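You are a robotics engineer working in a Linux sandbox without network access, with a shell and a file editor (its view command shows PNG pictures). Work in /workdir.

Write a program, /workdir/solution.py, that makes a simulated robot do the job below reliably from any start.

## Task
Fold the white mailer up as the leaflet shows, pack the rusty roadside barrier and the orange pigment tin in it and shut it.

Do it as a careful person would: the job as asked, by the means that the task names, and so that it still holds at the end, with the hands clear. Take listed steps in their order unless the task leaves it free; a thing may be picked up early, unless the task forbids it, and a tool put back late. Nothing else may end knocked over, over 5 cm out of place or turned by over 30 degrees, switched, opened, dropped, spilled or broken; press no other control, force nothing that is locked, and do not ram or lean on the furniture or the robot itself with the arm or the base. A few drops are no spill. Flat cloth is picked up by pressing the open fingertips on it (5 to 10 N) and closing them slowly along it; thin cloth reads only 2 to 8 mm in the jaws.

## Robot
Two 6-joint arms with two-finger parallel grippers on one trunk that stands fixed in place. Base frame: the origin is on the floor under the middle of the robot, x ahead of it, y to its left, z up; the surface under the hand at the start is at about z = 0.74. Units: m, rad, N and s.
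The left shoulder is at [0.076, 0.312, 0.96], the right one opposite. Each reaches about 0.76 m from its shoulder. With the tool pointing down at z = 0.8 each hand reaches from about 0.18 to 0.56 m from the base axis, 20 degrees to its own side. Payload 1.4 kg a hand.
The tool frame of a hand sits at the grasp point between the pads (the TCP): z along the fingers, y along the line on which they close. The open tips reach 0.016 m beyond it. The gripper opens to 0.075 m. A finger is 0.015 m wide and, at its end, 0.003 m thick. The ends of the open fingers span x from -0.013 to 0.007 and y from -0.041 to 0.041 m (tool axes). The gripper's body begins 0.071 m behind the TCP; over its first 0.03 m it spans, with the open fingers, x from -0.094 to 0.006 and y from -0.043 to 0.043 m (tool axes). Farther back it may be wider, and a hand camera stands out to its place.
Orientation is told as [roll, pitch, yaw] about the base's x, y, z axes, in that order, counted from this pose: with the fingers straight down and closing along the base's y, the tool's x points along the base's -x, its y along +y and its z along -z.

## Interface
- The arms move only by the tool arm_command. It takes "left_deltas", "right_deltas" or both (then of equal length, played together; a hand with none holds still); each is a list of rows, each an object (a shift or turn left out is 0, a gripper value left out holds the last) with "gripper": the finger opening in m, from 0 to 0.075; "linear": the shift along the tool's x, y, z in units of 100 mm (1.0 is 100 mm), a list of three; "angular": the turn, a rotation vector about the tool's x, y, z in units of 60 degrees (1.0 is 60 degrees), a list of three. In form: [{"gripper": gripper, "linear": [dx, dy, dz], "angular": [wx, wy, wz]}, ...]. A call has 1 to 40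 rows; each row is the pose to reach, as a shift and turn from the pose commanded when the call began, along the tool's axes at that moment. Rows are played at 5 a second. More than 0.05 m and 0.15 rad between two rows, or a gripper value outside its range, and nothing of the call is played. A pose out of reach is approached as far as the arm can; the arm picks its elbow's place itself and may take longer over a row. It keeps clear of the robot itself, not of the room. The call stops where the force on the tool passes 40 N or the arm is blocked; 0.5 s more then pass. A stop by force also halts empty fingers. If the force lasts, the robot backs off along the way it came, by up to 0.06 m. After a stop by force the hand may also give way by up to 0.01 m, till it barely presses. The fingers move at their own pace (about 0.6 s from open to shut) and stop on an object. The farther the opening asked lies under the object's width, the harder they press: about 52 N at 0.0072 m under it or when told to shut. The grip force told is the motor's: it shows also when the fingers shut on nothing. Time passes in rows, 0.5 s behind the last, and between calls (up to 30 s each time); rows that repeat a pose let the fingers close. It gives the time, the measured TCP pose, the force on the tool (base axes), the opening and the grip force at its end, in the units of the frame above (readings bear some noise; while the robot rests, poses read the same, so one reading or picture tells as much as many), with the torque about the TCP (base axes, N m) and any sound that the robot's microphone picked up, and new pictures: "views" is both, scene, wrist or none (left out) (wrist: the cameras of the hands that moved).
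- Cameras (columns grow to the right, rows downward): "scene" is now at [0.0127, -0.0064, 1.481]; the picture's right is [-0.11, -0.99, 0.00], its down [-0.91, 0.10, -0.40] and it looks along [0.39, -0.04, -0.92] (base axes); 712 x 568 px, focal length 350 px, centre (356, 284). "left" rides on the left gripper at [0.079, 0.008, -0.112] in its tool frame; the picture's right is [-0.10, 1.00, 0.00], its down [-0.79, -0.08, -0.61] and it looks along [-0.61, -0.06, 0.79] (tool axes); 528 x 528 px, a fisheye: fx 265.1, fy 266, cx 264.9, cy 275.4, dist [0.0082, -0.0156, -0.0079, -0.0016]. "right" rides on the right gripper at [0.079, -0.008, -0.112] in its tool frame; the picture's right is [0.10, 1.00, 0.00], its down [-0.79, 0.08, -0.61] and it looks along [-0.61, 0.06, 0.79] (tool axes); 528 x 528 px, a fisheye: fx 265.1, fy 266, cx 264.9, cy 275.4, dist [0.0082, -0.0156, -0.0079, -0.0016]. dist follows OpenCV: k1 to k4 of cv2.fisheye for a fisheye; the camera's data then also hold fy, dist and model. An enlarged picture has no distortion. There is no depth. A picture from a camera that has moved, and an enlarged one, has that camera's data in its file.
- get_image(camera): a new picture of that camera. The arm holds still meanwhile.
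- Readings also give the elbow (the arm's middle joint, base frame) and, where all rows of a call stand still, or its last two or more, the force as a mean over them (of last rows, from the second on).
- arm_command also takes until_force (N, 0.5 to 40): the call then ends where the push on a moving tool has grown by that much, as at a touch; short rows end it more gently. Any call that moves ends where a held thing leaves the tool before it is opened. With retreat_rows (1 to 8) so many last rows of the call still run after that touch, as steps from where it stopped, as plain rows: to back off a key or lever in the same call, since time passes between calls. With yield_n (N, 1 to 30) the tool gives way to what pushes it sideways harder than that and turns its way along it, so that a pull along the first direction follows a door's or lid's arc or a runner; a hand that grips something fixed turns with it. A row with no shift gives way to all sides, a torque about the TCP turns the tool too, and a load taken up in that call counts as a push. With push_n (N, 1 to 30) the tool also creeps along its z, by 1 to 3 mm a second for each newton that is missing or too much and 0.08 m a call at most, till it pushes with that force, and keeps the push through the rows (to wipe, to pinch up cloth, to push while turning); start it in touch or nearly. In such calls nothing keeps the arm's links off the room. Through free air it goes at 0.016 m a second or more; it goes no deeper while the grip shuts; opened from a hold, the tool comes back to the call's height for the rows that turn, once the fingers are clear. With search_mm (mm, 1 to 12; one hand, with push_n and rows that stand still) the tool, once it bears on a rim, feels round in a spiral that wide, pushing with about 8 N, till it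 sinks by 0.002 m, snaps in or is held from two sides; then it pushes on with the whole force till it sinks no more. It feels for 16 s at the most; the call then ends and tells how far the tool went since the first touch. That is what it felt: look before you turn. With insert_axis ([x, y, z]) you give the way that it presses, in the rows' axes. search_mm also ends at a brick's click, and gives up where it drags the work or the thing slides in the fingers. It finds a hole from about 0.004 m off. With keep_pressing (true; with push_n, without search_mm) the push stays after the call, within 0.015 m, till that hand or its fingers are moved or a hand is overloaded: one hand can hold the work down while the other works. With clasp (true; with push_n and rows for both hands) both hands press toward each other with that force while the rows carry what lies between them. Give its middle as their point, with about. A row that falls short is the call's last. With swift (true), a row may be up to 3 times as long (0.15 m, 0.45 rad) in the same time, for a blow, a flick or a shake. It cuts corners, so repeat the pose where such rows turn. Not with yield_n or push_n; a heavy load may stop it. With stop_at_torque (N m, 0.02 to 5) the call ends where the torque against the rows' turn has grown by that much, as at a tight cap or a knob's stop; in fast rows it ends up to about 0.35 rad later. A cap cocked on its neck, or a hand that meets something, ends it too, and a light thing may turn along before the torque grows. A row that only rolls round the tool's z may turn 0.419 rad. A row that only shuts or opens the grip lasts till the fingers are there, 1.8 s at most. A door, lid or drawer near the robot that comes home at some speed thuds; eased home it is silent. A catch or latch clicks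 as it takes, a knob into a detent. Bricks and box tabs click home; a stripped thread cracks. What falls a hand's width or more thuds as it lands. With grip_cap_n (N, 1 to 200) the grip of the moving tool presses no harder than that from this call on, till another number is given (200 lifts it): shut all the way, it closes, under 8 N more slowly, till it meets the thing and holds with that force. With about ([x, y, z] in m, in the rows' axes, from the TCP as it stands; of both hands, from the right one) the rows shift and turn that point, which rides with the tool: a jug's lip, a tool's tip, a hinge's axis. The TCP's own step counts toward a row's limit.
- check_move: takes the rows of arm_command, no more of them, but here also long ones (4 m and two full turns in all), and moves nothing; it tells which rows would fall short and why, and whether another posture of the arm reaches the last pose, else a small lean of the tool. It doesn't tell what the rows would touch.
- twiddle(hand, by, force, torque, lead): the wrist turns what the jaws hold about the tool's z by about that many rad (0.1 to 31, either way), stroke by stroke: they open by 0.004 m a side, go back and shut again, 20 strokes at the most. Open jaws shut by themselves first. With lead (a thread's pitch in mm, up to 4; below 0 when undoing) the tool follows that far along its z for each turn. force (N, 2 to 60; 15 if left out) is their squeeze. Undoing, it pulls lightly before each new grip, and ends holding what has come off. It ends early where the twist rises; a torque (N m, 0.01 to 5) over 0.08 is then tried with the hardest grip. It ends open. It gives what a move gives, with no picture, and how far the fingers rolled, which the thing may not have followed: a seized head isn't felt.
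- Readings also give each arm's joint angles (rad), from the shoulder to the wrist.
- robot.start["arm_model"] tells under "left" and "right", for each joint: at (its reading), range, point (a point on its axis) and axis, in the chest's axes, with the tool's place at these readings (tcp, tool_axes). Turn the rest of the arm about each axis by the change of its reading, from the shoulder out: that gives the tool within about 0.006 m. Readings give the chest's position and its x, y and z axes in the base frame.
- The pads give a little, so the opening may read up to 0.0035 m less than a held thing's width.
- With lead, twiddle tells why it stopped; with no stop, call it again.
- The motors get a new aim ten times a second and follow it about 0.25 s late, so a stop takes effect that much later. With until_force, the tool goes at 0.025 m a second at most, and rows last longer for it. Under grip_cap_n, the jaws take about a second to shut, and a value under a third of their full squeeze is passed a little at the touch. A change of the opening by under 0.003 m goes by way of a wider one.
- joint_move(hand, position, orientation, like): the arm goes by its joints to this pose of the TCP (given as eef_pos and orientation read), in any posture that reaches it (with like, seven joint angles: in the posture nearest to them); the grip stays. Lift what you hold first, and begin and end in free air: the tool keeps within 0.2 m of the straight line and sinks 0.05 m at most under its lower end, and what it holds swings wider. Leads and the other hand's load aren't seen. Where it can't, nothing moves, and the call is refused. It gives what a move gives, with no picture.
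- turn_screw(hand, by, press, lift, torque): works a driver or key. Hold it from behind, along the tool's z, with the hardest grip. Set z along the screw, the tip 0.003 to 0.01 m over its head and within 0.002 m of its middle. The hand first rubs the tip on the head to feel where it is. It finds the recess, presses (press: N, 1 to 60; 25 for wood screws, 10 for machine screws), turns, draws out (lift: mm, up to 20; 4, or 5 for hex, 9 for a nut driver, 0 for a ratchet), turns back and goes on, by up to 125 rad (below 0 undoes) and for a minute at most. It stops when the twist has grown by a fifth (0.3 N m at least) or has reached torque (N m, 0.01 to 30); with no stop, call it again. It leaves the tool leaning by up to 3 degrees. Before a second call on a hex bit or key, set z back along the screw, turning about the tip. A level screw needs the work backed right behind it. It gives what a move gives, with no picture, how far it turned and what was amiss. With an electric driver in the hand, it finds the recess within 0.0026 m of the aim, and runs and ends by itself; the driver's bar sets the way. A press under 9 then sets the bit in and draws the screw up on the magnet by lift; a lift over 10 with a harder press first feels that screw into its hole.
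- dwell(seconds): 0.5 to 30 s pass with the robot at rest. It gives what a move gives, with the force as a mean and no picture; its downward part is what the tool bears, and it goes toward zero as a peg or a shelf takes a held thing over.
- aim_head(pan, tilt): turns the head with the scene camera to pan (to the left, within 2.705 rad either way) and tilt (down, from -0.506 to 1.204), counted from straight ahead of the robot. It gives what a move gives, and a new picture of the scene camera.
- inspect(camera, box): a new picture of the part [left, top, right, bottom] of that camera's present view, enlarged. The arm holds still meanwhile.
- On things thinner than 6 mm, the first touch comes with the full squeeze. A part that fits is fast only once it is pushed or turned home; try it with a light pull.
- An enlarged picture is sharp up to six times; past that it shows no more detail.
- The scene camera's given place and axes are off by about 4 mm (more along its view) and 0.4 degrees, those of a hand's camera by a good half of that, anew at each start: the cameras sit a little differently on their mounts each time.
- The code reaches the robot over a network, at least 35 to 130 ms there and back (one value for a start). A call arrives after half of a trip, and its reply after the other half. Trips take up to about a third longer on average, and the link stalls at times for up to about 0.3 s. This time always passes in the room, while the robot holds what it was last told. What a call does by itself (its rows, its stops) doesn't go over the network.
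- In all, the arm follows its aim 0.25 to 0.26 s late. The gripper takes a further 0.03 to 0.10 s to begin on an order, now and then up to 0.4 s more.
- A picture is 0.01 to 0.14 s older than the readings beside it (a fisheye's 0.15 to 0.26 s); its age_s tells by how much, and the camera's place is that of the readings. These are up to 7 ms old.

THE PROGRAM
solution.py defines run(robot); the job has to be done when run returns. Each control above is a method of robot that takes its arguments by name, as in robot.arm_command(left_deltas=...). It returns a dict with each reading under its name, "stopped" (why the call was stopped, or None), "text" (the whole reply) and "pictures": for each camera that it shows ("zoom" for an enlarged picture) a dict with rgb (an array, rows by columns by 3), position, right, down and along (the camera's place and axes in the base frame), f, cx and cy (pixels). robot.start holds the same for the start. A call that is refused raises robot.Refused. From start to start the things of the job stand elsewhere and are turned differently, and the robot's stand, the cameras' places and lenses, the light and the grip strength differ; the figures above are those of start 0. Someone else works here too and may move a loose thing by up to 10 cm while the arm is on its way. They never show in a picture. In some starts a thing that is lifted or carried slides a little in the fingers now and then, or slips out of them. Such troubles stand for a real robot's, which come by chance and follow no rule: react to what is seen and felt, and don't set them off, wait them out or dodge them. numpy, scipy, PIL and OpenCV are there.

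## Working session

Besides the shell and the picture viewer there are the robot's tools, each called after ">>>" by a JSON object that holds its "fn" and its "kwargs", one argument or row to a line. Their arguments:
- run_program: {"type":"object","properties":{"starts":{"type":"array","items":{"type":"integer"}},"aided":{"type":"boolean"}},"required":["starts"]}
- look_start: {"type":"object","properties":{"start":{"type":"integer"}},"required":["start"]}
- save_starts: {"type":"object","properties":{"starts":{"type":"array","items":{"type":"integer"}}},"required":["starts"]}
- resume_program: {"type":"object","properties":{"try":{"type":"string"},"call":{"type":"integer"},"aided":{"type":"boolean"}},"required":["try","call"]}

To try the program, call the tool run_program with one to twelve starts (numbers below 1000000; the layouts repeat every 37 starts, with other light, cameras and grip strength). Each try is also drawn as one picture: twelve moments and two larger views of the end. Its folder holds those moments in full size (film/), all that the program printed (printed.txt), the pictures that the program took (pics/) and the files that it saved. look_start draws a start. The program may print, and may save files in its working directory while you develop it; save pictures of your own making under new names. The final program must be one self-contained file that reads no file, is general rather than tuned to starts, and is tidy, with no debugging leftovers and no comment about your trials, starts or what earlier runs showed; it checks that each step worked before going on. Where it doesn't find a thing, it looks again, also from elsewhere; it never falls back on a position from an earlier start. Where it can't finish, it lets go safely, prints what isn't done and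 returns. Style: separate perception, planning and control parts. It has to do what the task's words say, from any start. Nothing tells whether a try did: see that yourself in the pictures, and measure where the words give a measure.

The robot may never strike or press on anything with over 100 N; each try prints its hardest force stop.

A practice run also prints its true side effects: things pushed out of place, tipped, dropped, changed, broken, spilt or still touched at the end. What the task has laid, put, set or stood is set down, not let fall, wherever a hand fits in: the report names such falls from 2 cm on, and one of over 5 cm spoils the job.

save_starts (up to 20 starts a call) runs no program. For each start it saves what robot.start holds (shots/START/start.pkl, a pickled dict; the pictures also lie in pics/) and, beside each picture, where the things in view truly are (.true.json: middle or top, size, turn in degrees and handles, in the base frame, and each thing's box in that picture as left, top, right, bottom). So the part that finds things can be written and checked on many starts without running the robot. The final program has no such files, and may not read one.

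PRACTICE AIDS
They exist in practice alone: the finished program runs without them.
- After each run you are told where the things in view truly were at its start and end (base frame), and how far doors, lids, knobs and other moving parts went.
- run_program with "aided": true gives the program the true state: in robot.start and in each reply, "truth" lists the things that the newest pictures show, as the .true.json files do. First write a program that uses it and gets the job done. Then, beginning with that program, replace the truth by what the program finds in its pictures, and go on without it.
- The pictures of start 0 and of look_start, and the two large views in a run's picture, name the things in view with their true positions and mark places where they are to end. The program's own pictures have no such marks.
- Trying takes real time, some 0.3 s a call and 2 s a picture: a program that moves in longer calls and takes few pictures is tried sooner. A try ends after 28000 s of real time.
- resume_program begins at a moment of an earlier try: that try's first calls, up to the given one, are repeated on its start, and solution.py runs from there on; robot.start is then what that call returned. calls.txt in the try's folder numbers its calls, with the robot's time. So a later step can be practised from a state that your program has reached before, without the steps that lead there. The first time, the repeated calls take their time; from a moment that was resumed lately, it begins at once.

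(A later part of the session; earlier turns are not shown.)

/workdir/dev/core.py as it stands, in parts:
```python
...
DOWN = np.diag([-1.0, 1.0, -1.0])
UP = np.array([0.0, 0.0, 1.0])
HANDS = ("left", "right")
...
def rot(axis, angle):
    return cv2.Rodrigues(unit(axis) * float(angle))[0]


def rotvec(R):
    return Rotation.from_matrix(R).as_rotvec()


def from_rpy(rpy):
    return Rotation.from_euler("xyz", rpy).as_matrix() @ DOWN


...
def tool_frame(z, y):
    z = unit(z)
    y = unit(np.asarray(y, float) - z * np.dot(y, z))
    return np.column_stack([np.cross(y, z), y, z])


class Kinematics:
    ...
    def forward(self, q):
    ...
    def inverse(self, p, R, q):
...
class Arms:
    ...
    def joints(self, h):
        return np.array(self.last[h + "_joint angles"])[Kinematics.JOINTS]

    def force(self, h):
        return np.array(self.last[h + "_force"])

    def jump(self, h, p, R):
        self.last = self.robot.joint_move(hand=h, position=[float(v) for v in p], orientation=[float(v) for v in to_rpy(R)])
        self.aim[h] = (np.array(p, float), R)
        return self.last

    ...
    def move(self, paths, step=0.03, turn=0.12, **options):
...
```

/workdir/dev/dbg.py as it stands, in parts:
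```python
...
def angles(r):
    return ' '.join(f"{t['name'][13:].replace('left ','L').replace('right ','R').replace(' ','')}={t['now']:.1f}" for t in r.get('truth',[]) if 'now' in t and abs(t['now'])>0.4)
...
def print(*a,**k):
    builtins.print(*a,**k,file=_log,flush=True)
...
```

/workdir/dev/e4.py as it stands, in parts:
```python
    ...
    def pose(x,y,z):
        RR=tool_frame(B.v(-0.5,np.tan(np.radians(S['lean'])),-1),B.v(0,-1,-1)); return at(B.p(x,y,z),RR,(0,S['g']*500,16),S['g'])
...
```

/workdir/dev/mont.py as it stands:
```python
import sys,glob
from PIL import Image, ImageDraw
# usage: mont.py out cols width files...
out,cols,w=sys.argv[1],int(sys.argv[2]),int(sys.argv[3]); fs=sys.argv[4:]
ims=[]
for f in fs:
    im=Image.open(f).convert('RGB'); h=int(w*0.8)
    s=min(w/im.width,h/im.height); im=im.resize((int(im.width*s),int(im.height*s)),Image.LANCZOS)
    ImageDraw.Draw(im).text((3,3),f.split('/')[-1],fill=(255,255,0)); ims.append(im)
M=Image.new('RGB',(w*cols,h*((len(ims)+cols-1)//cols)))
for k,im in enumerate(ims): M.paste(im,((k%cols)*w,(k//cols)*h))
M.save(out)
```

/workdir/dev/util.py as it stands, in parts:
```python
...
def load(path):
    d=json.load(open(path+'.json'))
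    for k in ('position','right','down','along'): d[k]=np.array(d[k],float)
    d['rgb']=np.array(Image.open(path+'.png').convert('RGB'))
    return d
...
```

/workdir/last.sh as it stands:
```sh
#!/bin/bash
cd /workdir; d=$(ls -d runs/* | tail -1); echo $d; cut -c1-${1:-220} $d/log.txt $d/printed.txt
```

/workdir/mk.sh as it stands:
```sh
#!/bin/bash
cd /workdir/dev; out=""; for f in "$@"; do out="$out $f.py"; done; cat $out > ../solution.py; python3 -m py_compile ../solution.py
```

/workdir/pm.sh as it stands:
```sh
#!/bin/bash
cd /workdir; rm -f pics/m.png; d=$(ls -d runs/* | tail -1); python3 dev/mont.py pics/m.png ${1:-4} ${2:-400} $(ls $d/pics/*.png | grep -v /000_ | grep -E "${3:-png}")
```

View /workdir/pics/m.png

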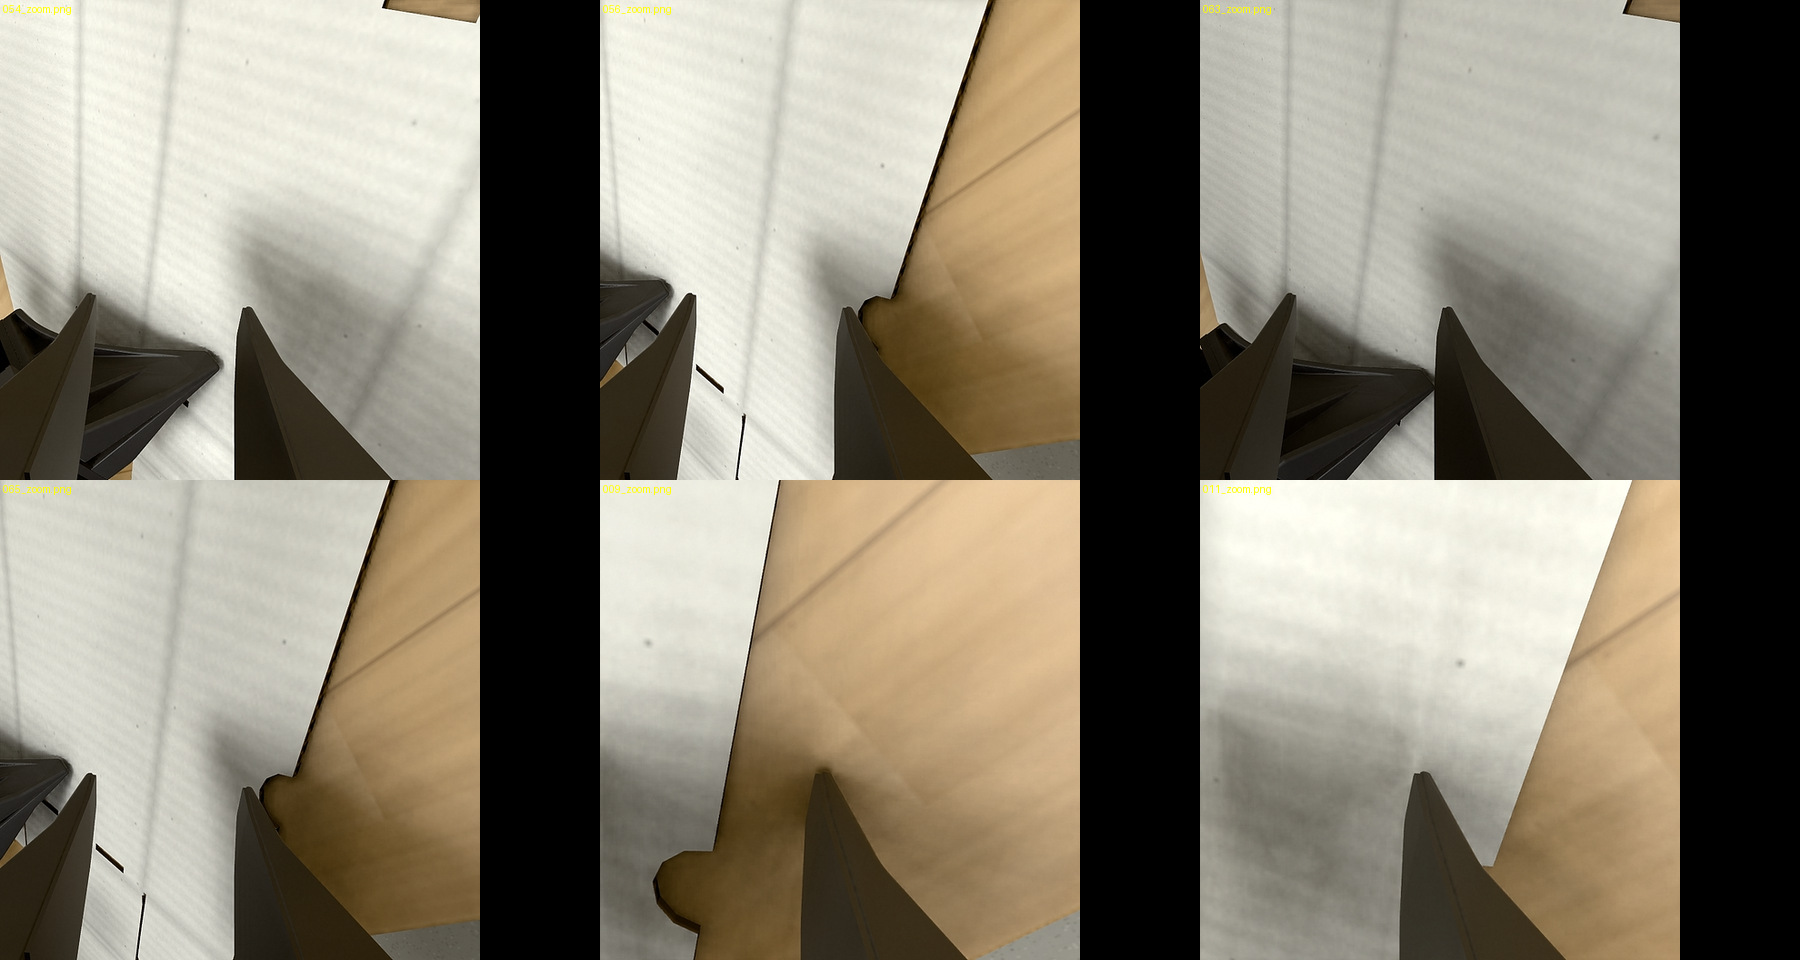

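```bash
cd /workdir; cat > dev/model.py <<'E'

CARD = 0.003


def arc(centre, radius, start, end, count=6):
    a = np.radians(np.linspace(start, end, count))
    return list(zip(centre[0] + radius * np.cos(a), centre[1] + radius * np.sin(a)))


def mirrored(half):
    """The whole of a line that is given on its +X side."""
    return half + [(-x, y) for x, y in half[::-1]]


class Panel:
    """A stiff piece of the blank: its crease and its cut edges, in millimetres on the flat blank."""

    def __init__(self, name, parent, pivot, outward, cuts, outline=None):
        self.name, self.parent = name, parent
        self.pivot = np.r_[pivot, 0.0] / 1000
        self.outward = np.r_[outward, 0.0]
        self.axis = np.cross(self.outward, UP)
        self.outline = np.array(outline or cuts[0], float) / 1000
        self.cuts = [np.array(c, float) / 1000 for c in cuts]
        self.corner = self.outline.min(0)
        size = np.ceil((self.outline.max(0) - self.corner) * 2000).astype(int) + 1
        self.mask = np.zeros(size[::-1], np.uint8)
        cv2.fillPoly(self.mask, [np.round((self.outline - self.corner) * 2000).astype(np.int32)], 1)

    def holds(self, xy):
        i = np.round((xy - self.corner) * 2000).astype(int)
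        inside = ((i >= 0) & (i < self.mask.shape[::-1])).all(-1)
        inside[inside] = self.mask[i[inside][:, 1], i[inside][:, 0]] > 0
        return inside


def blank_panels():
    """X runs along the front wall, Y toward the lid, from the middle of the floor."""
    front_edge = mirrored([(94.8, -126.3)] + arc((0, -126.3), 11, 0, 75, 4))
    panels = [
        Panel("floor", None, (0, 0), (1, 0), [], mirrored([(98.3, -61.5), (98.3, 61.5)])),
        Panel("front", "floor", (0, -61.5), (0, -1), [front_edge], front_edge + [(-94.8, -61.5), (94.8, -61.5)]),
        Panel("back", "floor", (0, 61.5), (0, 1), [], mirrored([(94.8, 61.5), (94.8, 126.5)])),
        Panel("lid", "back", (0, 126.5), (0, 1), [], mirrored([(87.5, 126.5), (87.5, 246.5)])),
        Panel("flap", "lid", (0, 246.5), (0, 1), [mirrored([(83, 248.5)] + arc((61, 284.5), 22, 0, 90))]),
    ]
    for side, s in (("left", -1), ("right", 1)):
        def line(points, t=1):
            return [(s * x, t * y) for x, y in points]

        def both(points):
            return line(points) + line(points[::-1], -1)
        for end, t in (("front", -1), ("back", 1)):
            ear = line([(97, 65), (149.5, 65), (153.5, 69), (153.5, 109), (128.5, 123), (97, 125)], t)
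            panels.append(Panel(f"{side} {end} ear", end, (s * 94.8, t * 94.5), (s, 0), [ear],
                                line([(94.8, 65)], t) + ear + line([(94.8, 125)], t)))
        inner = both([(171, 59), (234.5, 56.3), (234.5, 44.5), (237.7, 43), (237.7, 21.5), (234.5, 20)])
        wing = line([(89, 129), (105, 134), (121, 145), (135, 161), (144, 181), (144, 221.5), (89, 242)])
        panels += [
            Panel(side + " wall", "floor", (s * 98.3, 0), (s, 0),
                  [line([(99, 63.3), (163.3, 63.3)], t) for t in (1, -1)], both([(98.3, 63.3), (163.3, 63.3)])),
            Panel(side + " top", side + " wall", (s * 163.3, 0), (s, 0), [], both([(163.3, 62), (170.1, 62)])),
            Panel(side + " inner", side + " top", (s * 170.1, 0), (s, 0), [inner]),
            Panel(side + " wing", "lid", (s * 87.5, 185), (s, 0), [wing],
                  line([(87.5, 129)]) + wing + line([(87.5, 242)])),
        ]
    return panels


PANELS = blank_panels()
INDEX = {p.name: i for i, p in enumerate(PANELS)}


def ancestry():
    table = np.zeros((len(PANELS), len(PANELS)), bool)
    for i, p in enumerate(PANELS[1:], 1):
        table[i] = table[INDEX[p.parent]]
        table[i, i] = True
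    return table


CARRIED_BY = ancestry()


class Mailer:
    """Where the floor lies and how far each crease is folded."""

    def __init__(self, origin, R, angles=None):
        self.origin, self.R = np.array(origin, float), np.array(R, float)
        self.angles = np.zeros(len(PANELS)) if angles is None else np.array(angles, float)

    def copy(self):
        return Mailer(self.origin, self.R, self.angles)

    def __getitem__(self, name):
        return float(np.degrees(self.angles[INDEX[name]]))

    def __setitem__(self, name, degrees):
        self.angles[INDEX[name]] = np.radians(degrees)

    def frames(self):
        """For each panel the motion that takes the flat blank's middle plane to where the panel is."""
        frames = [(self.R, self.origin + self.R[:, 2] * CARD / 2)]
        for p, angle in zip(PANELS[1:], self.angles[1:]):
            R, t = frames[INDEX[p.parent]]
            fold = rot(p.axis, angle)
            frames.append((R @ fold, t + R @ (p.pivot - fold @ p.pivot)))
        return frames

    def at(self, x, y, z=0.0):
        return self.origin + self.R @ np.array([x, y, z]) / 1000

    def way(self, x, y, z=0.0):
        return self.R @ np.array([x, y, z], float)

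    def on(self, name, x, y, z=0.0):
        R, t = self.frames()[INDEX[name]]
        return t + R @ np.array([x, y, z]) / 1000
E
cat > dev/vision.py <<'E'


class View:
    """One picture with its camera."""

    def __init__(self, picture):
        self.rgb = np.asarray(picture["rgb"])
        self.position = np.array(picture["position"], float)
        u, _, vt = np.linalg.svd(np.column_stack([picture[k] for k in ("right", "down", "along")]))
        self.R = u @ vt
        self.focal = np.array([picture["f"], picture.get("fy", picture["f"])])
        self.centre = np.array([picture["cx"], picture["cy"]])
        self.dist = picture["dist"] if picture.get("model") == "fisheye" else None
        self.bright = np.log(cv2.GaussianBlur(self.rgb[..., 2].astype(np.float32), (0, 0), 0.7) + 12)
        self.blocked = np.zeros(self.rgb.shape[:2], bool)
        self.spread = np.r_[[0.004] * 3, [0.007] * 3]
        self.hub = self.position.copy()

    def bend(self, angle):
        return angle * (1 + sum(k * angle ** (2 * i + 2) for i, k in enumerate(self.dist)))

    def project(self, points):
        c = (points - self.position) @ self.R
        if self.dist is None:
            return self.centre + self.focal * c[..., :2] / np.maximum(c[..., 2:], 1e-4)
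        r = np.maximum(np.linalg.norm(c[..., :2], axis=-1, keepdims=True), 1e-9)
        return self.centre + self.focal * c[..., :2] / r * self.bend(np.minimum(np.arctan2(r, c[..., 2:]), 1.45))

    def rays(self, pixels):
        d = (np.asarray(pixels, float) - self.centre) / self.focal
        if self.dist is not None:
            r = np.maximum(np.linalg.norm(d, axis=-1, keepdims=True), 1e-9)
            table = np.linspace(0, 1.3, 200)
            d = d / r * np.tan(np.interp(r, self.bend(table), table))
        return np.concatenate([d, np.ones_like(d[..., :1])], -1) @ self.R.T

    def on_plane(self, pixels, z):
        d = self.rays(pixels)
        return self.position + d * (z - self.position[2]) / d[..., 2:]

    def sample(self, image, pixels):
        pixels = pixels.astype(np.float32)
        return cv2.remap(image, pixels[..., 0], pixels[..., 1], cv2.INTER_LINEAR, borderMode=cv2.BORDER_REPLICATE)

    def sees(self, pixels):
        i = np.round(pixels).astype(int)
        ok = ((i >= 2) & (i < np.array(self.rgb.shape[1::-1]) - 2)).all(-1)
        ok[ok] = ~self.blocked[i[ok][:, 1], i[ok][:, 0]]
        return ok

    def nudge(self, step):
        turn = cv2.Rodrigues(step[3:])[0]
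        self.position = self.hub + step[:3] + turn @ (self.position - self.hub)
        self.hub = self.hub + step[:3]
        self.R = turn @ self.R


def edge_samples(spacing=0.004):
    """Points along all cut edges: their panel, place, direction and the way out of the card."""
    rows = []
    for i, p in enumerate(PANELS):
        for cut in p.cuts:
            for a, b in zip(cut[:-1], cut[1:]):
                length = np.linalg.norm(b - a)
                count = int(round(length / spacing))
                if length < 0.005:
                    continue
                along = (b - a) / length
                out = np.array([along[1], -along[0]])
                if p.holds(((a + b) / 2 + out * 0.0015)[None])[0]:
                    out = -out
                rows += [(i, *(a + (b - a) * (k + 0.5) / count), 0, *along, 0, *out, 0) for k in range(count)]
    rows = np.array(rows)
    return rows[:, 0].astype(int), rows[:, 1:4], rows[:, 4:7], rows[:, 7:10]


EDGES = edge_samples()


def card_along(frames, eye, points, skip):
    """Whether a panel lies in front of each point, and whether one lies behind it."""
    before, behind = np.zeros((2, len(points)), bool)
    distance = np.linalg.norm(points - eye, axis=1)
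    for i, (p, (R, t)) in enumerate(zip(PANELS, frames)):
        e, d = (eye - t) @ R, (points - eye) @ R / distance[:, None]
        slope = np.where(np.abs(d[:, 2]) < 1e-6, 1e-6, d[:, 2])
        for face in (-CARD / 2, CARD / 2):
            reach = (face - e[2]) / slope
            hit = (reach > 0) & (skip != i) & p.holds(e[:2] + d[:, :2] * np.clip(reach, 0, 3)[:, None])
            before |= hit & (reach < distance - 0.001)
            behind |= hit & (reach >= distance - 0.001)
    return before, behind


def outline_in(view, frames):
    """The rims of the white faces that this view shows against something darker."""
    panel, place, along, out = EDGES
    R, t = (np.array(v)[panel] for v in zip(*frames))
    place, along, out = (np.einsum("nij,nj->ni", R, v) for v in (place, along, out))
    place = place + t
    sight = view.position - place
    sight /= np.linalg.norm(sight, axis=1, keepdims=True)
    facing = np.sum(R[:, :, 2] * sight, 1)
    place = place + R[:, :, 2] * np.sign(facing)[:, None] * CARD / 2
    pixel = view.project(place)
    tangent = view.project(place + along * 0.001) - pixel
    normal = tangent[:, ::-1] * [1, -1] / np.maximum(np.linalg.norm(tangent, axis=1, keepdims=True), 1e-9)
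    face_width = np.sum((view.project(place + out * 0.001) - pixel) * normal, 1)
    normal *= np.sign(face_width)[:, None]
    cut_width = np.sum((view.project(place - R[:, :, 2] * np.sign(facing)[:, None] * CARD) - pixel) * normal, 1)
    before, behind = card_along(frames, view.position, place + out * 0.002, panel)
    hidden = card_along(frames, view.position, place - out * 0.002, panel)[0]
    ok = view.sees(pixel) & ~before & ~hidden & (~behind | (cut_width > 1.0)) & (np.abs(facing) > 0.1)
    ok &= (sight @ view.R[:, 2] < -0.3) & (np.linalg.norm(tangent, axis=1) > 0.15)
    return panel[ok], place[ok], pixel[ok], normal[ok]


def find_edges(view, pixel, normal, reach):
    """How far along each normal the picture steps from white to darker, and whether it does."""
    steps = np.arange(-reach - 2, reach + 2.1, 1.0)
    line = pixel[:, None] + normal[:, None] * steps[:, None]
    profile = view.sample(view.bright, line)
    drop = np.exp(profile[:, :-2]) - np.exp(profile[:, 2:])
    drop /= np.exp(profile).max(1, keepdims=True)
    drop[~view.sees(line[:, 1:-1] + 2 * normal[:, None]) | ~view.sees(line[:, 1:-1] - 2 * normal[:, None])] = 0
    peak = (drop[:, 1:-1] >= drop[:, :-2]) & (drop[:, 1:-1] >= drop[:, 2:])
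    score = np.where(peak, np.minimum(drop[:, 1:-1], 0.22), 0) * np.exp(-0.5 * (steps[2:-2] / reach) ** 2)
    best = score.argmax(1) + 1
    a, b, c = (drop[np.arange(len(best)), best + k] for k in (-1, 0, 1))
    offset = steps[best + 1] + np.clip(0.5 * (a - c) / np.minimum(a - 2 * b + c, -1e-6), -0.5, 0.5)
    return offset, b > 0.08


def fit_mailer(mailer, views, pose_spread, angle_spread, reaches=(30, 20, 12, 8, 5, 3, 3)):
    """Moves the mailer, its creases and the cameras, each within its spread, till the outlines agree."""
    count = 6 + len(PANELS)
    spread = np.concatenate([pose_spread, angle_spread] + [v.spread for v in views]) + 1e-7
    moved = np.zeros(len(spread))
    for reach in reaches:
        frames = mailer.frames()
        hinges = np.array([R @ p.pivot + t for p, (R, t) in zip(PANELS, frames)])
        axes = np.array([R @ p.axis for p, (R, t) in zip(PANELS, frames)])
        rows, offsets, owners, expected = [], [], [], np.zeros(len(PANELS))
        for k, view in enumerate(views):
            panel, place, pixel, normal = outline_in(view, frames)
            if not len(panel):
                continue
            expected += np.bincount(panel, minlength=len(PANELS))
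            offset, found = find_edges(view, pixel, normal, reach)
            panel, place, pixel, normal, offset = (v[found] for v in (panel, place, pixel, normal, offset))
            pull = np.stack([np.sum((view.project(place + d * 1e-4) - pixel) * normal, 1) for d in np.eye(3)], 1) * 1e4
            J = np.zeros((len(panel), len(spread)))
            J[:, :6] = np.hstack([pull, np.cross(place - mailer.origin, pull)])
            J[:, 6:count] = np.sum(np.cross(axes, place[:, None] - hinges) * pull[:, None], 2) * CARRIED_BY[panel]
            J[:, count + 6 * k:count + 6 * k + 6] = -np.hstack([pull, np.cross(place - view.hub, pull)])
            rows.append(J * spread)
            offsets.append(offset)
            owners.append(panel)
        if not rows:
            return None
        J, offset, panel = np.vstack(rows), np.concatenate(offsets), np.concatenate(owners)
        step = np.zeros(len(spread))
        noise = 1.0 + reach / 3
        for scale in reach * np.array([1.0, 0.5, 0.3, 0.2, 0.2]):
            weight = 1 / (1 + ((offset - J @ step) / scale) ** 2) / noise ** 2
            H = J.T @ (J * weight[:, None]) + np.eye(len(spread))
            step = np.linalg.solve(H, J.T @ (weight * offset) - moved)
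        moved += step
        miss = np.abs(offset - J @ step)
        step = step * spread
        mailer.origin = mailer.origin + step[:3]
        mailer.R = cv2.Rodrigues(step[3:6])[0] @ mailer.R
        mailer.angles = mailer.angles + step[6:count]
        for k, view in enumerate(views):
            view.nudge(step[count + 6 * k:count + 6 * k + 6])
    agreed = np.bincount(panel[miss < 1.3], minlength=len(PANELS))
    return {"agreed": agreed, "expected": expected, "doubt": np.sqrt(np.diag(np.linalg.inv(H))) * spread}
E
cat > dev/lib.py <<'E'
import json,sys,os,glob,pickle
from PIL import Image
for _f in os.environ.get('PARTS','core model vision').split(): exec(open(f'/workdir/dev/{_f}.py').read())
np.set_printoptions(precision=4, suppress=True, linewidth=200)
def loadpic(path):
    path=path[:-4] if path.endswith('.png') else path
    d=json.load(open(path+'.json')); d['rgb']=np.array(Image.open(path+'.png').convert('RGB')); return d
def overlay(view,m,scale=2,all=True):
    im=cv2.resize(view.rgb,None,fx=scale,fy=scale,interpolation=cv2.INTER_CUBIC).copy()
    panel,place,pix,nor=outline_in(view,m.frames())
    if len(pix):
      off,f=find_edges(view,pix,nor,3)
      for p,o,ff in zip(pix,off,f):
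        c=(0,255,0) if ff and abs(o)<1.3 else (255,0,0)
        cv2.circle(im,tuple(np.round(((p+0.5)*scale-0.5)*16).astype(int).tolist()),16,c,-1,cv2.LINE_AA,4)
    return im
def save(ims,path='/workdir/pics/m.png',cols=3):
    h=max(i.shape[0] for i in ims); w=max(i.shape[1] for i in ims); cols=min(cols,len(ims))
    out=np.zeros((h*((len(ims)+cols-1)//cols),w*cols,3),np.uint8)
    for k,i in enumerate(ims): out[k//cols*h:k//cols*h+i.shape[0],k%cols*w:k%cols*w+i.shape[1]]=i
    Image.fromarray(out).save(path)
def truth(s,cam='scene'):
    return {x['name']:x for x in json.load(open(f'/workdir/shots/{s}/pics/000_{cam}.true.json'))['things']}
def start(s): return pickle.load(open(f'/workdir/shots/{s}/start.pkl','rb'))
E
cat > dev/t1.py <<'E'
exec(open('/workdir/dev/lib.py').read())
import time
ims=[]
for s in range(20):
    st=start(s); t=truth(s)['white mailer']
    m=Mailer([*t['centre'][:2],0.74],rot(UP,np.radians(t['yaw'])))
    v=View(st['pictures']['left']); p=np.array(st['left_eef_pos']); R=from_rpy(st['left_orientation'])
    v.hub=p.copy(); v.spread=np.r_[[0.008]*3,[0.06]*3]; R0=v.R.copy()
    v.blocked=cv2.dilate((cv2.blur(v.rgb.max(2),(5,5))<60).astype(np.uint8),np.ones((3,3)))>0
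    t0=time.time()
    r=fit_mailer(m,[v],np.zeros(6),np.zeros(len(PANELS)))
    if r is None: print(s,'none'); continue
    print(s,r['agreed'].sum(),r['expected'].sum(),np.round((v.hub-p)*1000,1),np.round(np.degrees(rotvec(v.R@R0.T)),1),'tool',np.round(np.degrees(R.T@rotvec(v.R@R0.T)),1),np.round(r['doubt'][-6:]*1000,1),round(time.time()-t0,2))
    if s in (4,11,13): ims.append(overlay(v,m,2)[:760,60:1000])
save(ims,cols=2)
E
python3 dev/t1.py
```

```text
0 292 314.0 [-3.  10.8  0.8] [ 0.8 -3.1 -0.5] tool [-0.8 -3.1  0.5] [1.6 1.1 2.3 4.3 4.6 2.4] 0.05
1 351 367.0 [-0.1 -0.8  0. ] [-0.2  2.4 -3.9] tool [0.3 2.4 3.9] [1.2 2.1 1.1 5.4 4.1 2.5] 0.05
2 348 363.0 [-6.6  1.1  1.5] [-0.  -1.2 -0.5] tool [ 0.  -1.2  0.5] [1.4 1.2 1.7 3.6 4.4 2.3] 0.05
3 367 389.0 [ 0.4 -4.1  1.6] [ 1.7 -2.6 -0.4] tool [-1.7 -2.6  0.4] [0.8 1.7 1.1 4.3 3.4 2.4] 0.05
4 299 318.0 [-1.8  7.3  1. ] [ 1.2  2.9 -1.2] tool [-1.2  2.9  1.2] [1.4 2.5 2.  6.2 5.9 3.6] 0.05
5 381 404.0 [-2.5  2.4  6.1] [ 0.5 -1.7 -0.3] tool [-0.5 -1.7  0.3] [1.1 2.  0.7 5.4 3.5 2. ] 0.05
6 359 381.0 [-1.9 -0.2  1.4] [2.3 0.5 0.2] tool [-2.3  0.5 -0.2] [0.8 0.9 0.6 3.2 3.1 1.4] 0.05
7 387 396.0 [0.9 3.2 1.6] [ 3.8  4.1 -1.1] tool [-3.7  4.1  1.2] [1.1 1.9 1.  5.5 3.7 2. ] 0.05
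8 362 368.0 [ 1.1 -0.6 -0.1] [ 0.2 -2.5 -2.4] tool [-0.2 -2.5  2.4] [0.9 1.7 1.3 4.5 4.1 2.9] 0.05
9 323 341.0 [-1.2  0.2 -0.4] [-0.5  0.5  0.5] tool [ 0.5  0.5 -0.5] [1.3 1.3 2.5 3.5 4.9 2.6] 0.05
10 374 387.0 [ 1.1  1.4 -0.8] [-0.9 -0.2 -2.9] tool [ 0.9 -0.2  2.9] [0.7 1.6 0.8 4.5 3.1 2.2] 0.05
11 386 398.0 [-2.8 -7.3  0.2] [-3.3 -3.6 -2. ] tool [ 3.3 -3.6  2. ] [0.8 1.6 0.7 4.5 3.3 2.2] 0.05
12 310 408.0 [-6.6 -7.8  2.8] [ 0.  -2.6  1.7] tool [-0.  -2.6 -1.6] [0.9 1.3 0.6 4.1 3.5 1.9] 0.05
13 345 356.0 [-2.2  3.5  3.8] [-1.1  0.2  1.6] tool [ 1.1  0.2 -1.6] [0.7 1.8 0.8 4.9 3.1 2.5] 0.05
14 292 306.0 [-4.7  1.8  4.6] [ 0.2  0.  -0.2] tool [-0.2 -0.   0.2] [1.4 1.3 0.8 4.5 4.8 1.6] 0.05
15 314 335.0 [-3.   0.9  0.2] [0.6 1.  1.9] tool [-0.6  1.  -1.9] [1.4 1.1 1.7 3.2 4.5 2.3] 0.05
16 370 385.0 [-1.8  3.9  1.6] [ 2.6 -5.3  5.2] tool [-2.7 -5.3 -5.1] [1.2 1.9 0.8 5.  4.2 2.3] 0.05
17 280 297.0 [-1.2  5.4  3.7] [ 1.4  1.7 -2.4] tool [-1.4  1.7  2.4] [1.  1.8 1.1 5.3 4.7 2.8] 0.05
18 353 368.0 [-1.5 -2.9  4.9] [-2.6 -1.2  4.3] tool [ 2.6 -1.2 -4.2] [0.8 2.  1.2 4.9 3.4 2.7] 0.05
19 358 363.0 [-2.1  2.1  2. ] [2.2 1.9 2.5] tool [-2.3  1.9 -2.5] [1.  2.4 1.4 6.  3.7 3. ] 0.05
```

View /workdir/pics/m.png

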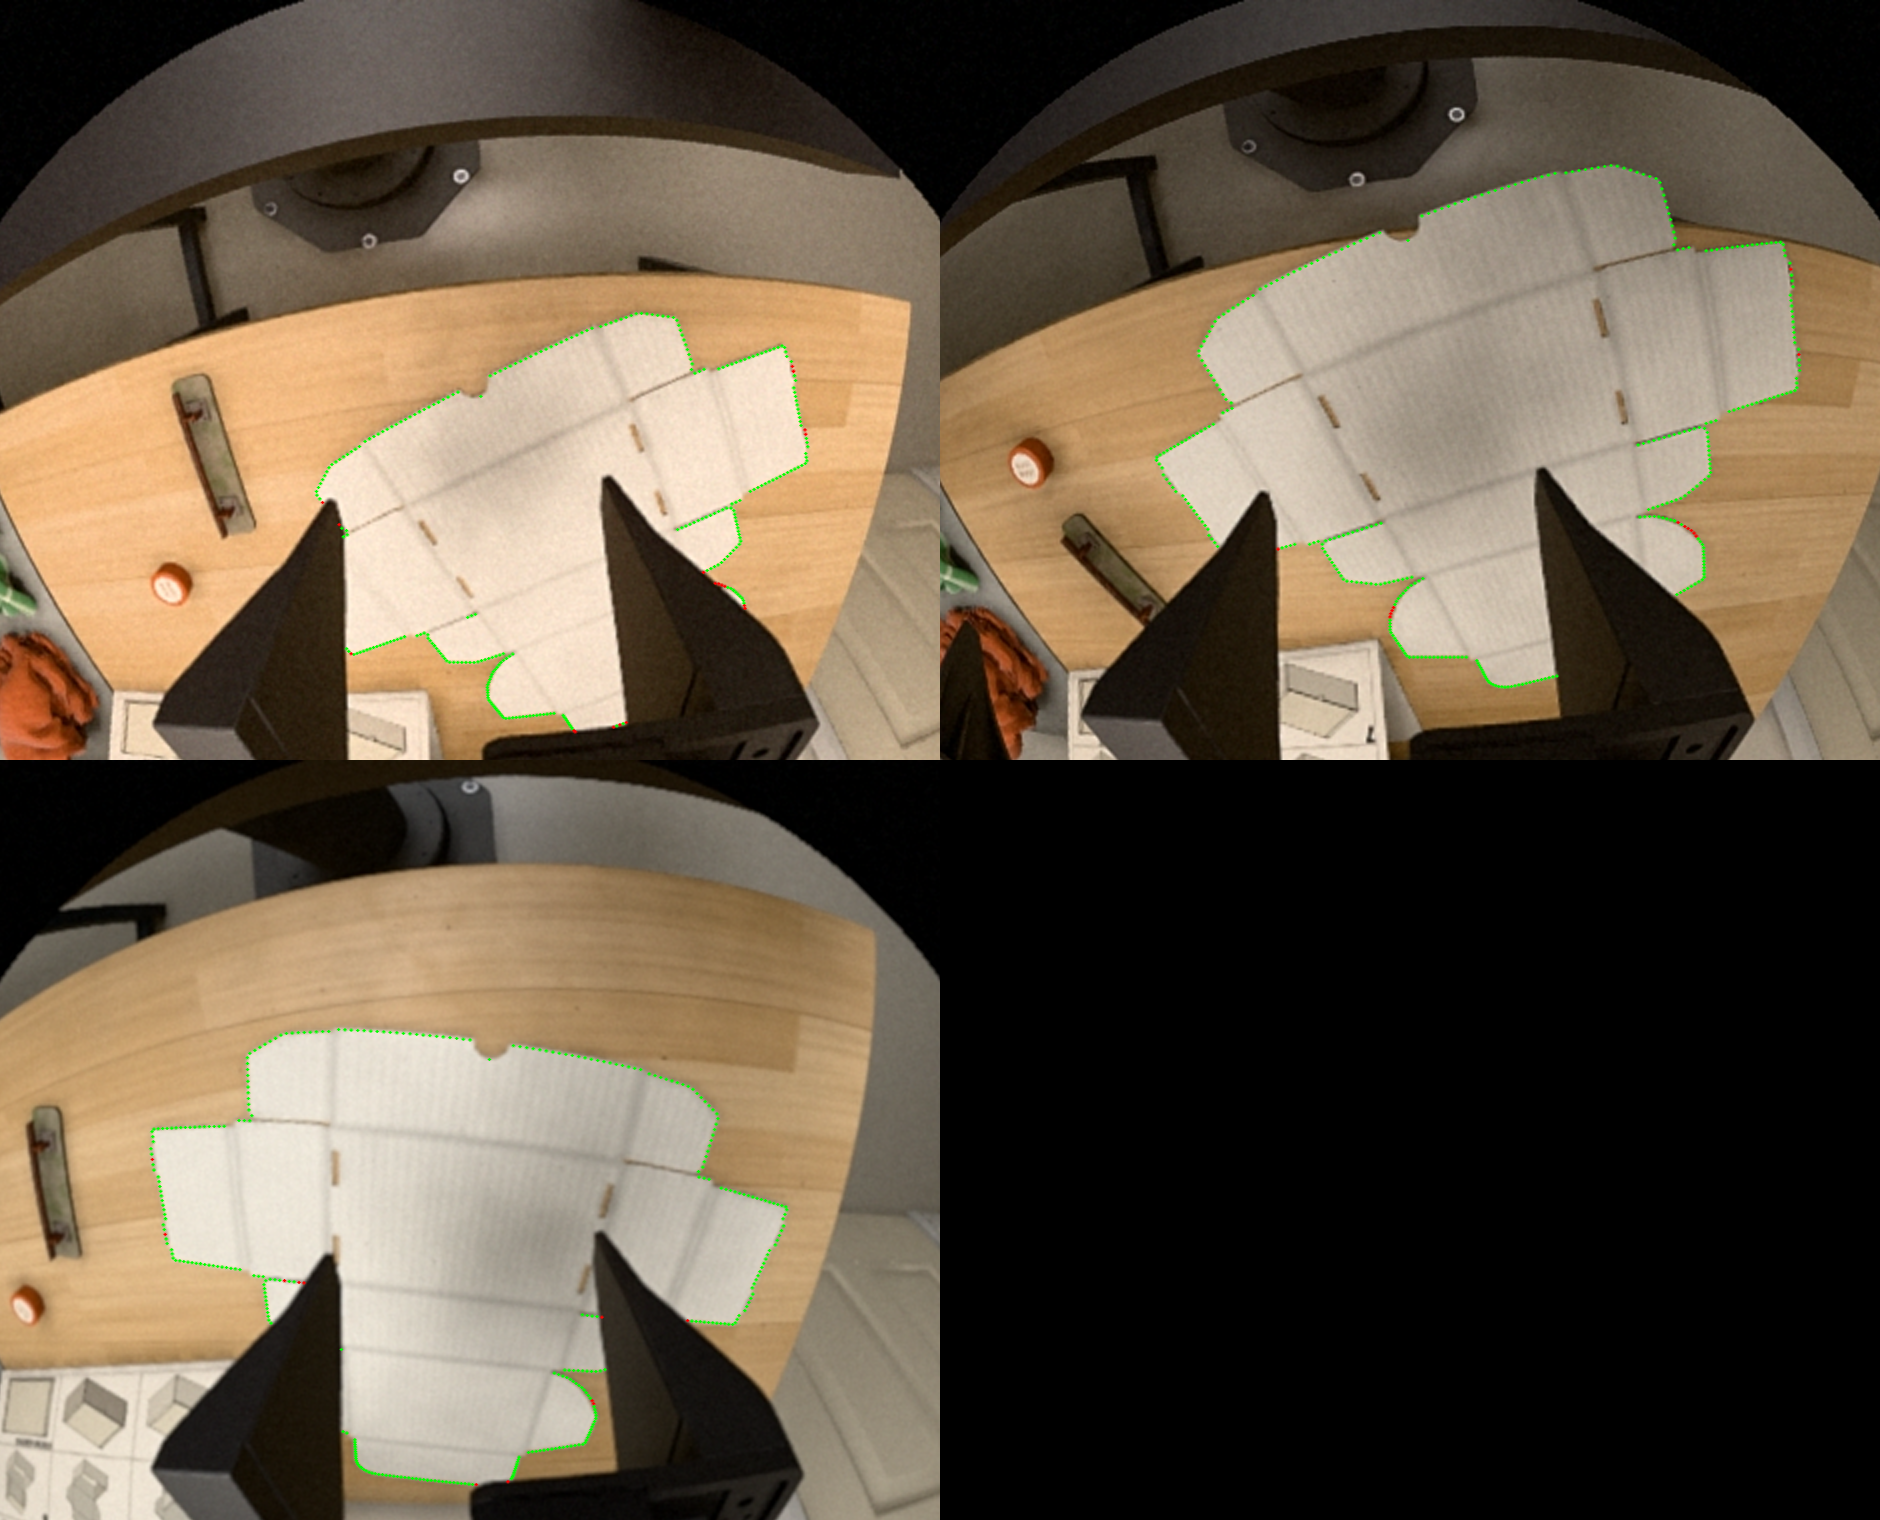

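```bash
cd /workdir
cat > dev/dbg.py <<'E'

np.set_printoptions(precision=4, suppress=True, linewidth=200)
import builtins, pickle
_log=open('log.txt','w')
def print(*a,**k):
    builtins.print(*a,**k,file=_log,flush=True)
_rec=open('rec.pkl','wb')
def record(**k):
    pickle.dump(k,_rec); _rec.flush()
def bare(r): return {k:v for k,v in r.items() if k not in('pictures','text')}
TR={}
def short(n): return n[13:].replace('outer wall','wall').replace('wall top','top').replace('inner wall','inner').replace('lid wing','wing').replace('tuck flap','flap').replace('front wall','front').replace('back wall','back')
def upd(r):
    for t in r.get('truth',[]):
        if 'now' in t: TR[short(t['name'])]=t['now']
        else: TR[t['name']]=t
def angles(r,lim=0.4):
    upd(r)
    return ' '.join(f"{short(t['name']).replace('left ','L').replace('right ','R').replace(' ','')}={t['now']:.1f}" for t in r.get('truth',[]) if 'now' in t and abs(t['now'])>lim)
def boxpose(r):
    upd(r); t=TR['white mailer']; return np.round(np.array(t['centre'])*1000).astype(int).tolist(),t['yaw'],t['tilt']
def true_mailer(r):
    upd(r); t=TR['white mailer']
    m=Mailer([*t['centre'][:2],0.74],rot(UP,np.radians(t['yaw'])))
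    for n in INDEX:
        if n in TR: m[n]=TR[n]
    return m
def zoom(A,P,size=110):
    cam=A.cam
    c=P-cam['position']; u=cam['cx']+cam['f']*(c@cam['right'])/(c@cam['along']); w=cam['cy']+cam['f']*(c@cam['down'])/(c@cam['along'])
    return A.robot.inspect(camera='scene',box=[int(u-size),int(w-size*.8),int(u+size),int(w+size*.8)])
def wz(A,h,box=(165,110,365,290)):
    return A.robot.inspect(camera=h,box=list(box))
KP=np.array([80,80,80,10,10,10.])
class Dev(Arms):
    def __init__(s,robot):
        super().__init__(robot); s.cam=robot.start['pictures'].get('scene'); s.off={h:(np.zeros(3),np.eye(3)) for h in HANDS}; s.bias={h:np.zeros(6) for h in HANDS}
        upd(robot.start)
    def play(s,rows,**o):
        r=super().play(rows,**o); record(kind='play',aim=dict(s.aim),r=bare(r),moved=list(rows)); upd(r); return r
    def true(s,h):
        p,R=s.pose(h); return p+s.off[h][0],s.off[h][1]@R
    def look(s,h,m,tag='',free=0.0):
        r=s.robot.get_image(camera=h); s.last={**s.last,**bare(r)}; upd(r)
        v=View(r['pictures'][h]); p,R=s.pose(h); R0=v.R.copy(); v.hub=p.copy(); v.spread=np.r_[[0.008]*3,[0.06]*3]
        v.nudge(np.r_[s.off[h][0],rotvec(s.off[h][1])])
        v.blocked=cv2.dilate((cv2.blur(v.rgb.max(2),(5,5))<60).astype(np.uint8),np.ones((3,3)))>0
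        f=fit_mailer(m,[v],np.zeros(6),np.ones(len(PANELS))*free)
        s.off[h]=(v.hub-p,v.R@R0.T)
        record(kind='look',h=h,r=bare(r),off=s.off[h],aim=dict(s.aim),fit=f)
        print(f"  look {tag} {h[0]} {f['agreed'].sum()}/{f['expected'].sum():.0f}",np.round(s.off[h][0]*1000,1),np.round(np.degrees(rotvec(s.off[h][1])),1))
    def cmd(s,h,P,R,tip,g,F=None):
        """command that puts true tool point tip(mm) at P with force F exerted there"""
        p=P-R@np.array(tip)/1000-s.off[h][0]; Rr=s.off[h][1].T@R
        if F is not None:
            k=s.kin[h]; q,e=k.inverse(p,Rr,s.joints(h)); p0,R0,pts,ax=k.forward(q)
            tau=np.cross(ax,p0+R0@np.array(tip)/1000-pts)@np.array(F)
            p1,R1,_,_=k.forward(q+tau/KP); p=p+p1-p0; Rr=R1@R0.T@Rr
        return (p+s.bias[h][:3],cv2.Rodrigues(s.bias[h][3:])[0]@Rr,g)
    def settle(s,h,P,R,tip,g,n=2):
        for i in range(n):
            s.move({h:[s.cmd(h,P,R,tip,g)]},step=0.015)
            p,Rt=s.true(h); e=np.r_[P-R@np.array(tip)/1000-p,rotvec(R@Rt.T)]
            if i<n-1: s.bias[h]=s.bias[h]+0.7*e
        return e
    def tell(s,h,m,tag,R=None):
        p,Rt=s.true(h); g=s.last[h+'_grip_width']
        tips=[np.round(m.R.T@(p+Rt@np.array([0.001,y*g/2,0.016])-m.origin)*1000,1).tolist() for y in(-1,1)]
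        print(tag,f"t={s.last['time']:.0f}",h[0],*tips,f"g={g*1000:.1f}/{s.last[h+'_finger_force']:.0f}",'F',np.round(m.R.T@s.force(h)).astype(int),'' if R is None else np.round(np.degrees(m.R.T@rotvec(Rt@R.T))).astype(int),s.last['stopped'] or '',s.last.get('sound') or '',angles(s.last),boxpose(s.last))
E
cat > dev/e5.py <<'E'
def run(robot):
    A=Dev(robot); m=true_mailer(robot.start); h='right'
    A.jump('left',[0.32,0.5,0.95],DOWN)
    def RR(a): return tool_frame(m.way(np.sin(np.radians(a)),0,-np.cos(np.radians(a))),m.way(-1,0,0))
    g=0.075; tip=(1,g*500,16); R=RR(-3); X=165
    A.jump(h,*A.cmd(h,m.at(X,0,80),R,tip,g)[:2]); A.look(h,m)
    A.settle(h,m.at(X,0,25),R,tip,g); A.look(h,m)
    A.settle(h,m.at(X,0,10),R,tip,g,3); A.look(h,m); A.tell(h,m,'hover',R)
    A.move({h:[A.cmd(h,m.at(X,0,3),R,tip,g),A.cmd(h,m.at(X+37,0,1.5),R,(1,0,16),g,m.way(0,0,-10))]},step=0.004); A.look(h,m); A.tell(h,m,'press',R)
    g=0.064; tip=(1,g*500,16); X=170
    A.move({h:[A.cmd(h,m.at(X+32,0,1.5),R,(1,0,16),g,m.way(0,0,-10))]*3},step=0.004); A.tell(h,m,'close',R); wz(A,h,(130,100,400,300))
    for a in (5,12,20,30,45):
        R=RR(a); A.move({h:[A.cmd(h,m.at(X,0,3),R,tip,g,m.way(0,0,-10))]},step=0.006,turn=0.04); A.tell(h,m,f'a{a}',R); wz(A,h,(130,100,400,300))
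    A.move({h:[A.cmd(h,m.at(X,0,3),R,tip,0.075,m.way(0,0,-5)),A.cmd(h,m.at(X,0,80),R,tip,0.075)]},step=0.01); A.tell(h,m,'off',R)
    zoom(A,m.origin)
E
./mk.sh core model vision dbg e5
```

```text
(no output)
```

>>> {"fn": "run_program", "kwargs": {
  "starts": [11],
  "aided": true
}}

```text
start 11: the program ran to its end; ended at 21 s after 26 calls; force stops 0; side effects: none; picture: runs/014_start11/film.png
truly, at the start (base frame, m): white mailer middle [0.371, 0.141, 0.741], turned -75.0 degrees; rusty roadside barrier middle [0.49, -0.195, 0.752], turned 19.0 degrees; white mailer inside top [0.375, 0.142, 0.743], turned -75.0 degrees; orange pigment tin middle [0.356, -0.221, 0.749], turned 87.0 degrees; white mailer front wall middle [0.281, 0.117, 0.741], turned to 0.0 degrees (shut 90.0, open 0.0); white mailer right front ear middle [0.314, -0.001, 0.741], turned to -0.0 degrees (shut 90.0, open 0.0); white mailer right inner wall middle [0.425, -0.054, 0.741], turned to 0.0 degrees (shut 90.0, open 0.0); white mailer left front ear middle [0.249, 0.235, 0.741], turned to -0.0 degrees (shut 90.0, open 0.0); white mailer right outer wall middle [0.406, 0.015, 0.741], turned to 0.0 degrees (shut 90.0, open 0.0); white mailer right wall top middle [0.415, -0.02, 0.741], turned to 0.0 degrees (shut 90.0, open 0.0); white mailer left outer wall middle [0.337, 0.268, 0.741], turned to 0.0 degrees (shut 90.0, open 0.0); white mailer back wall middle [0.462, 0.166, 0.741], turned to -0.0 degrees (shut 90.0, open 0.0); white mailer left wall top middle [0.327, 0.302, 0.741], turned to 0.0 degrees (shut 90.0, open 0.0); white mailer right back ear middle [0.493, 0.048, 0.741], turned to 0.0 degrees (shut 90.0, open 0.0); white mailer left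 back ear middle [0.428, 0.284, 0.741], turned to 0.0 degrees (shut 90.0, open 0.0); white mailer left inner wall middle [0.318, 0.336, 0.741], turned to 0.0 degrees (shut 90.0, open 0.0)
truly, at the end (base frame, m): white mailer middle [0.38, 0.144, 0.742], turned -74.0 degrees; rusty roadside barrier middle [0.49, -0.195, 0.752], turned 19.0 degrees; white mailer inside top [0.384, 0.145, 0.743], turned -74.0 degrees; orange pigment tin middle [0.356, -0.221, 0.749], turned 87.0 degrees; white mailer right inner wall middle [0.436, -0.051, 0.742], turned to 0.4 degrees (shut 90.0, open 0.0); white mailer right wall top middle [0.426, -0.017, 0.742], turned to -0.1 degrees (shut 90.0, open 0.0); white mailer right outer wall middle [0.416, 0.018, 0.742], turned to 0.0 degrees (shut 90.0, open 0.0); white mailer right front ear middle [0.325, 0.0, 0.742], turned to 0.0 degrees (shut 90.0, open 0.0); white mailer right back ear middle [0.503, 0.052, 0.742], turned to 0.0 degrees (shut 90.0, open 0.0); white mailer right lid wing middle [0.59, 0.089, 0.742], turned to 0.1 degrees (shut 90.0, open 0.0); white mailer front wall middle [0.29, 0.118, 0.742], turned to 0.0 degrees (shut 90.0, open 0.0); white mailer back wall middle [0.47, 0.17, 0.742], turned to -0.0 degrees (shut 90.0, open 0.0); white mailer left inner wall middle [0.324, 0.338, 0.742], turned to 0.0 degrees (shut 90.0, open 0.0); white mailer left wall top middle [0.334, 0.304, 0.742], turned to 0.0 degrees (shut 90.0, open 0.0); mailer leaflet middle [0.715, -0.158, 0.873], turned -83.0 degrees; white mailer lid middle [0.559, 0.195, 0.742], turned to 0.0 degrees (shut 90.0, open 0.0)
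truly, parts that move: white mailer front wall turns from 90 (shut) to 0 (open) degrees: 0 at the start, 0 to 0 on the way, 0 at the end; white mailer right front ear turns from 90 (shut) to 0 (open) degrees: -0 at the start, -0 to -0 on the way, 0 at the end; white mailer right inner wall turns from 90 (shut) to 0 (open) degrees: 0 at the start, 0 to 0.4 on the way, 0.4 at the end; white mailer left front ear turns from 90 (shut) to 0 (open) degrees: -0 at the start, -0 to -0 on the way, -0 at the end; white mailer right outer wall turns from 90 (shut) to 0 (open) degrees: 0 at the start, 0 to 0 on the way, 0 at the end; white mailer right wall top turns from 90 (shut) to 0 (open) degrees: 0 at the start, -0.3 to 0.1 on the way, -0.1 at the end; white mailer left outer wall turns from 90 (shut) to 0 (open) degrees: 0 at the start, 0 to 0 on the way, 0 at the end; white mailer back wall turns from 90 (shut) to 0 (open) degrees: -0 at the start, -0 to -0 on the way, -0 at the end
```

```bash
cd /workdir; ./last.sh; ./pm.sh 4 450 zoom
```

```text
runs/014_start11
  look  r 301/341 [ 2.7 -9.6 -6.8] [-2.   0.5  6.7]
  look  r 265/279 [ 3.  -6.3 -7.6] [-1.8  0.1  7.5]
  look  r 244/248 [ 2.3 -4.1 -8. ] [-1.7  0.2  7.8]
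hover t=7 r [237.9, 0.1, 3.8] [163.0, -0.3, 7.9] g=75.0/0 F [-2  8 -2] [0 0 0]    ([371, 141, 741], -75.0, 0)
  look  r 226/231 [ 2.1 -4.6 -5.9] [-1.5  0.4  7.7]
press t=10 r [242.4, -2.1, -5.6] [167.5, -2.1, -2.4] g=74.9/0 F [ 0 -2  9] [ 0 -1  0]    ([371, 141, 741], -75.0, 0)
close t=11 r [236.8, -2.1, -5.3] [172.9, -2.0, -2.4] g=64.0/1 F [0 1 9] [0 0 0]    ([372, 137, 741], -74.0, 0)
a5 t=12 r [235.2, -2.9, 1.4] [171.6, -2.8, -3.6] g=63.8/0 F [ 2 -5  8] [-1  0  0]    ([372, 137, 742], -74.0, 0)
a12 t=14 r [233.4, -3.0, 8.6] [170.8, -2.8, -4.1] g=63.8/0 F [ 2 -6  7] [-1  1  0]    ([372, 137, 741], -74.0, 0)
a20 t=15 r [230.0, -2.3, 15.9] [169.9, -2.3, -4.9] g=63.6/0 F [  5 -12   9] [-1  1  0]    ([372, 137, 741], -74.0, 0)
a30 t=17 r [211.9, 33.0, 27.6] [153.4, 33.9, 4.7] g=62.9/0 F [  9 -17  13] [7 9 2]    ([384, 151, 742], -72.0, 0)
a45 t=18 r [212.8, 28.4, 20.2] [154.7, 29.8, -4.2] g=63.1/0 F [ 6 -9 11] [ 6 22  3]    ([388, 155, 742], -71.0, 0)
off t=21 r [256.6, -5.0, 81.5] [190.5, -2.7, 46.1] g=75.0/0 F [-2  4  0] [ 3 17  0]    ([380, 144, 742], -74.0, 0)
```

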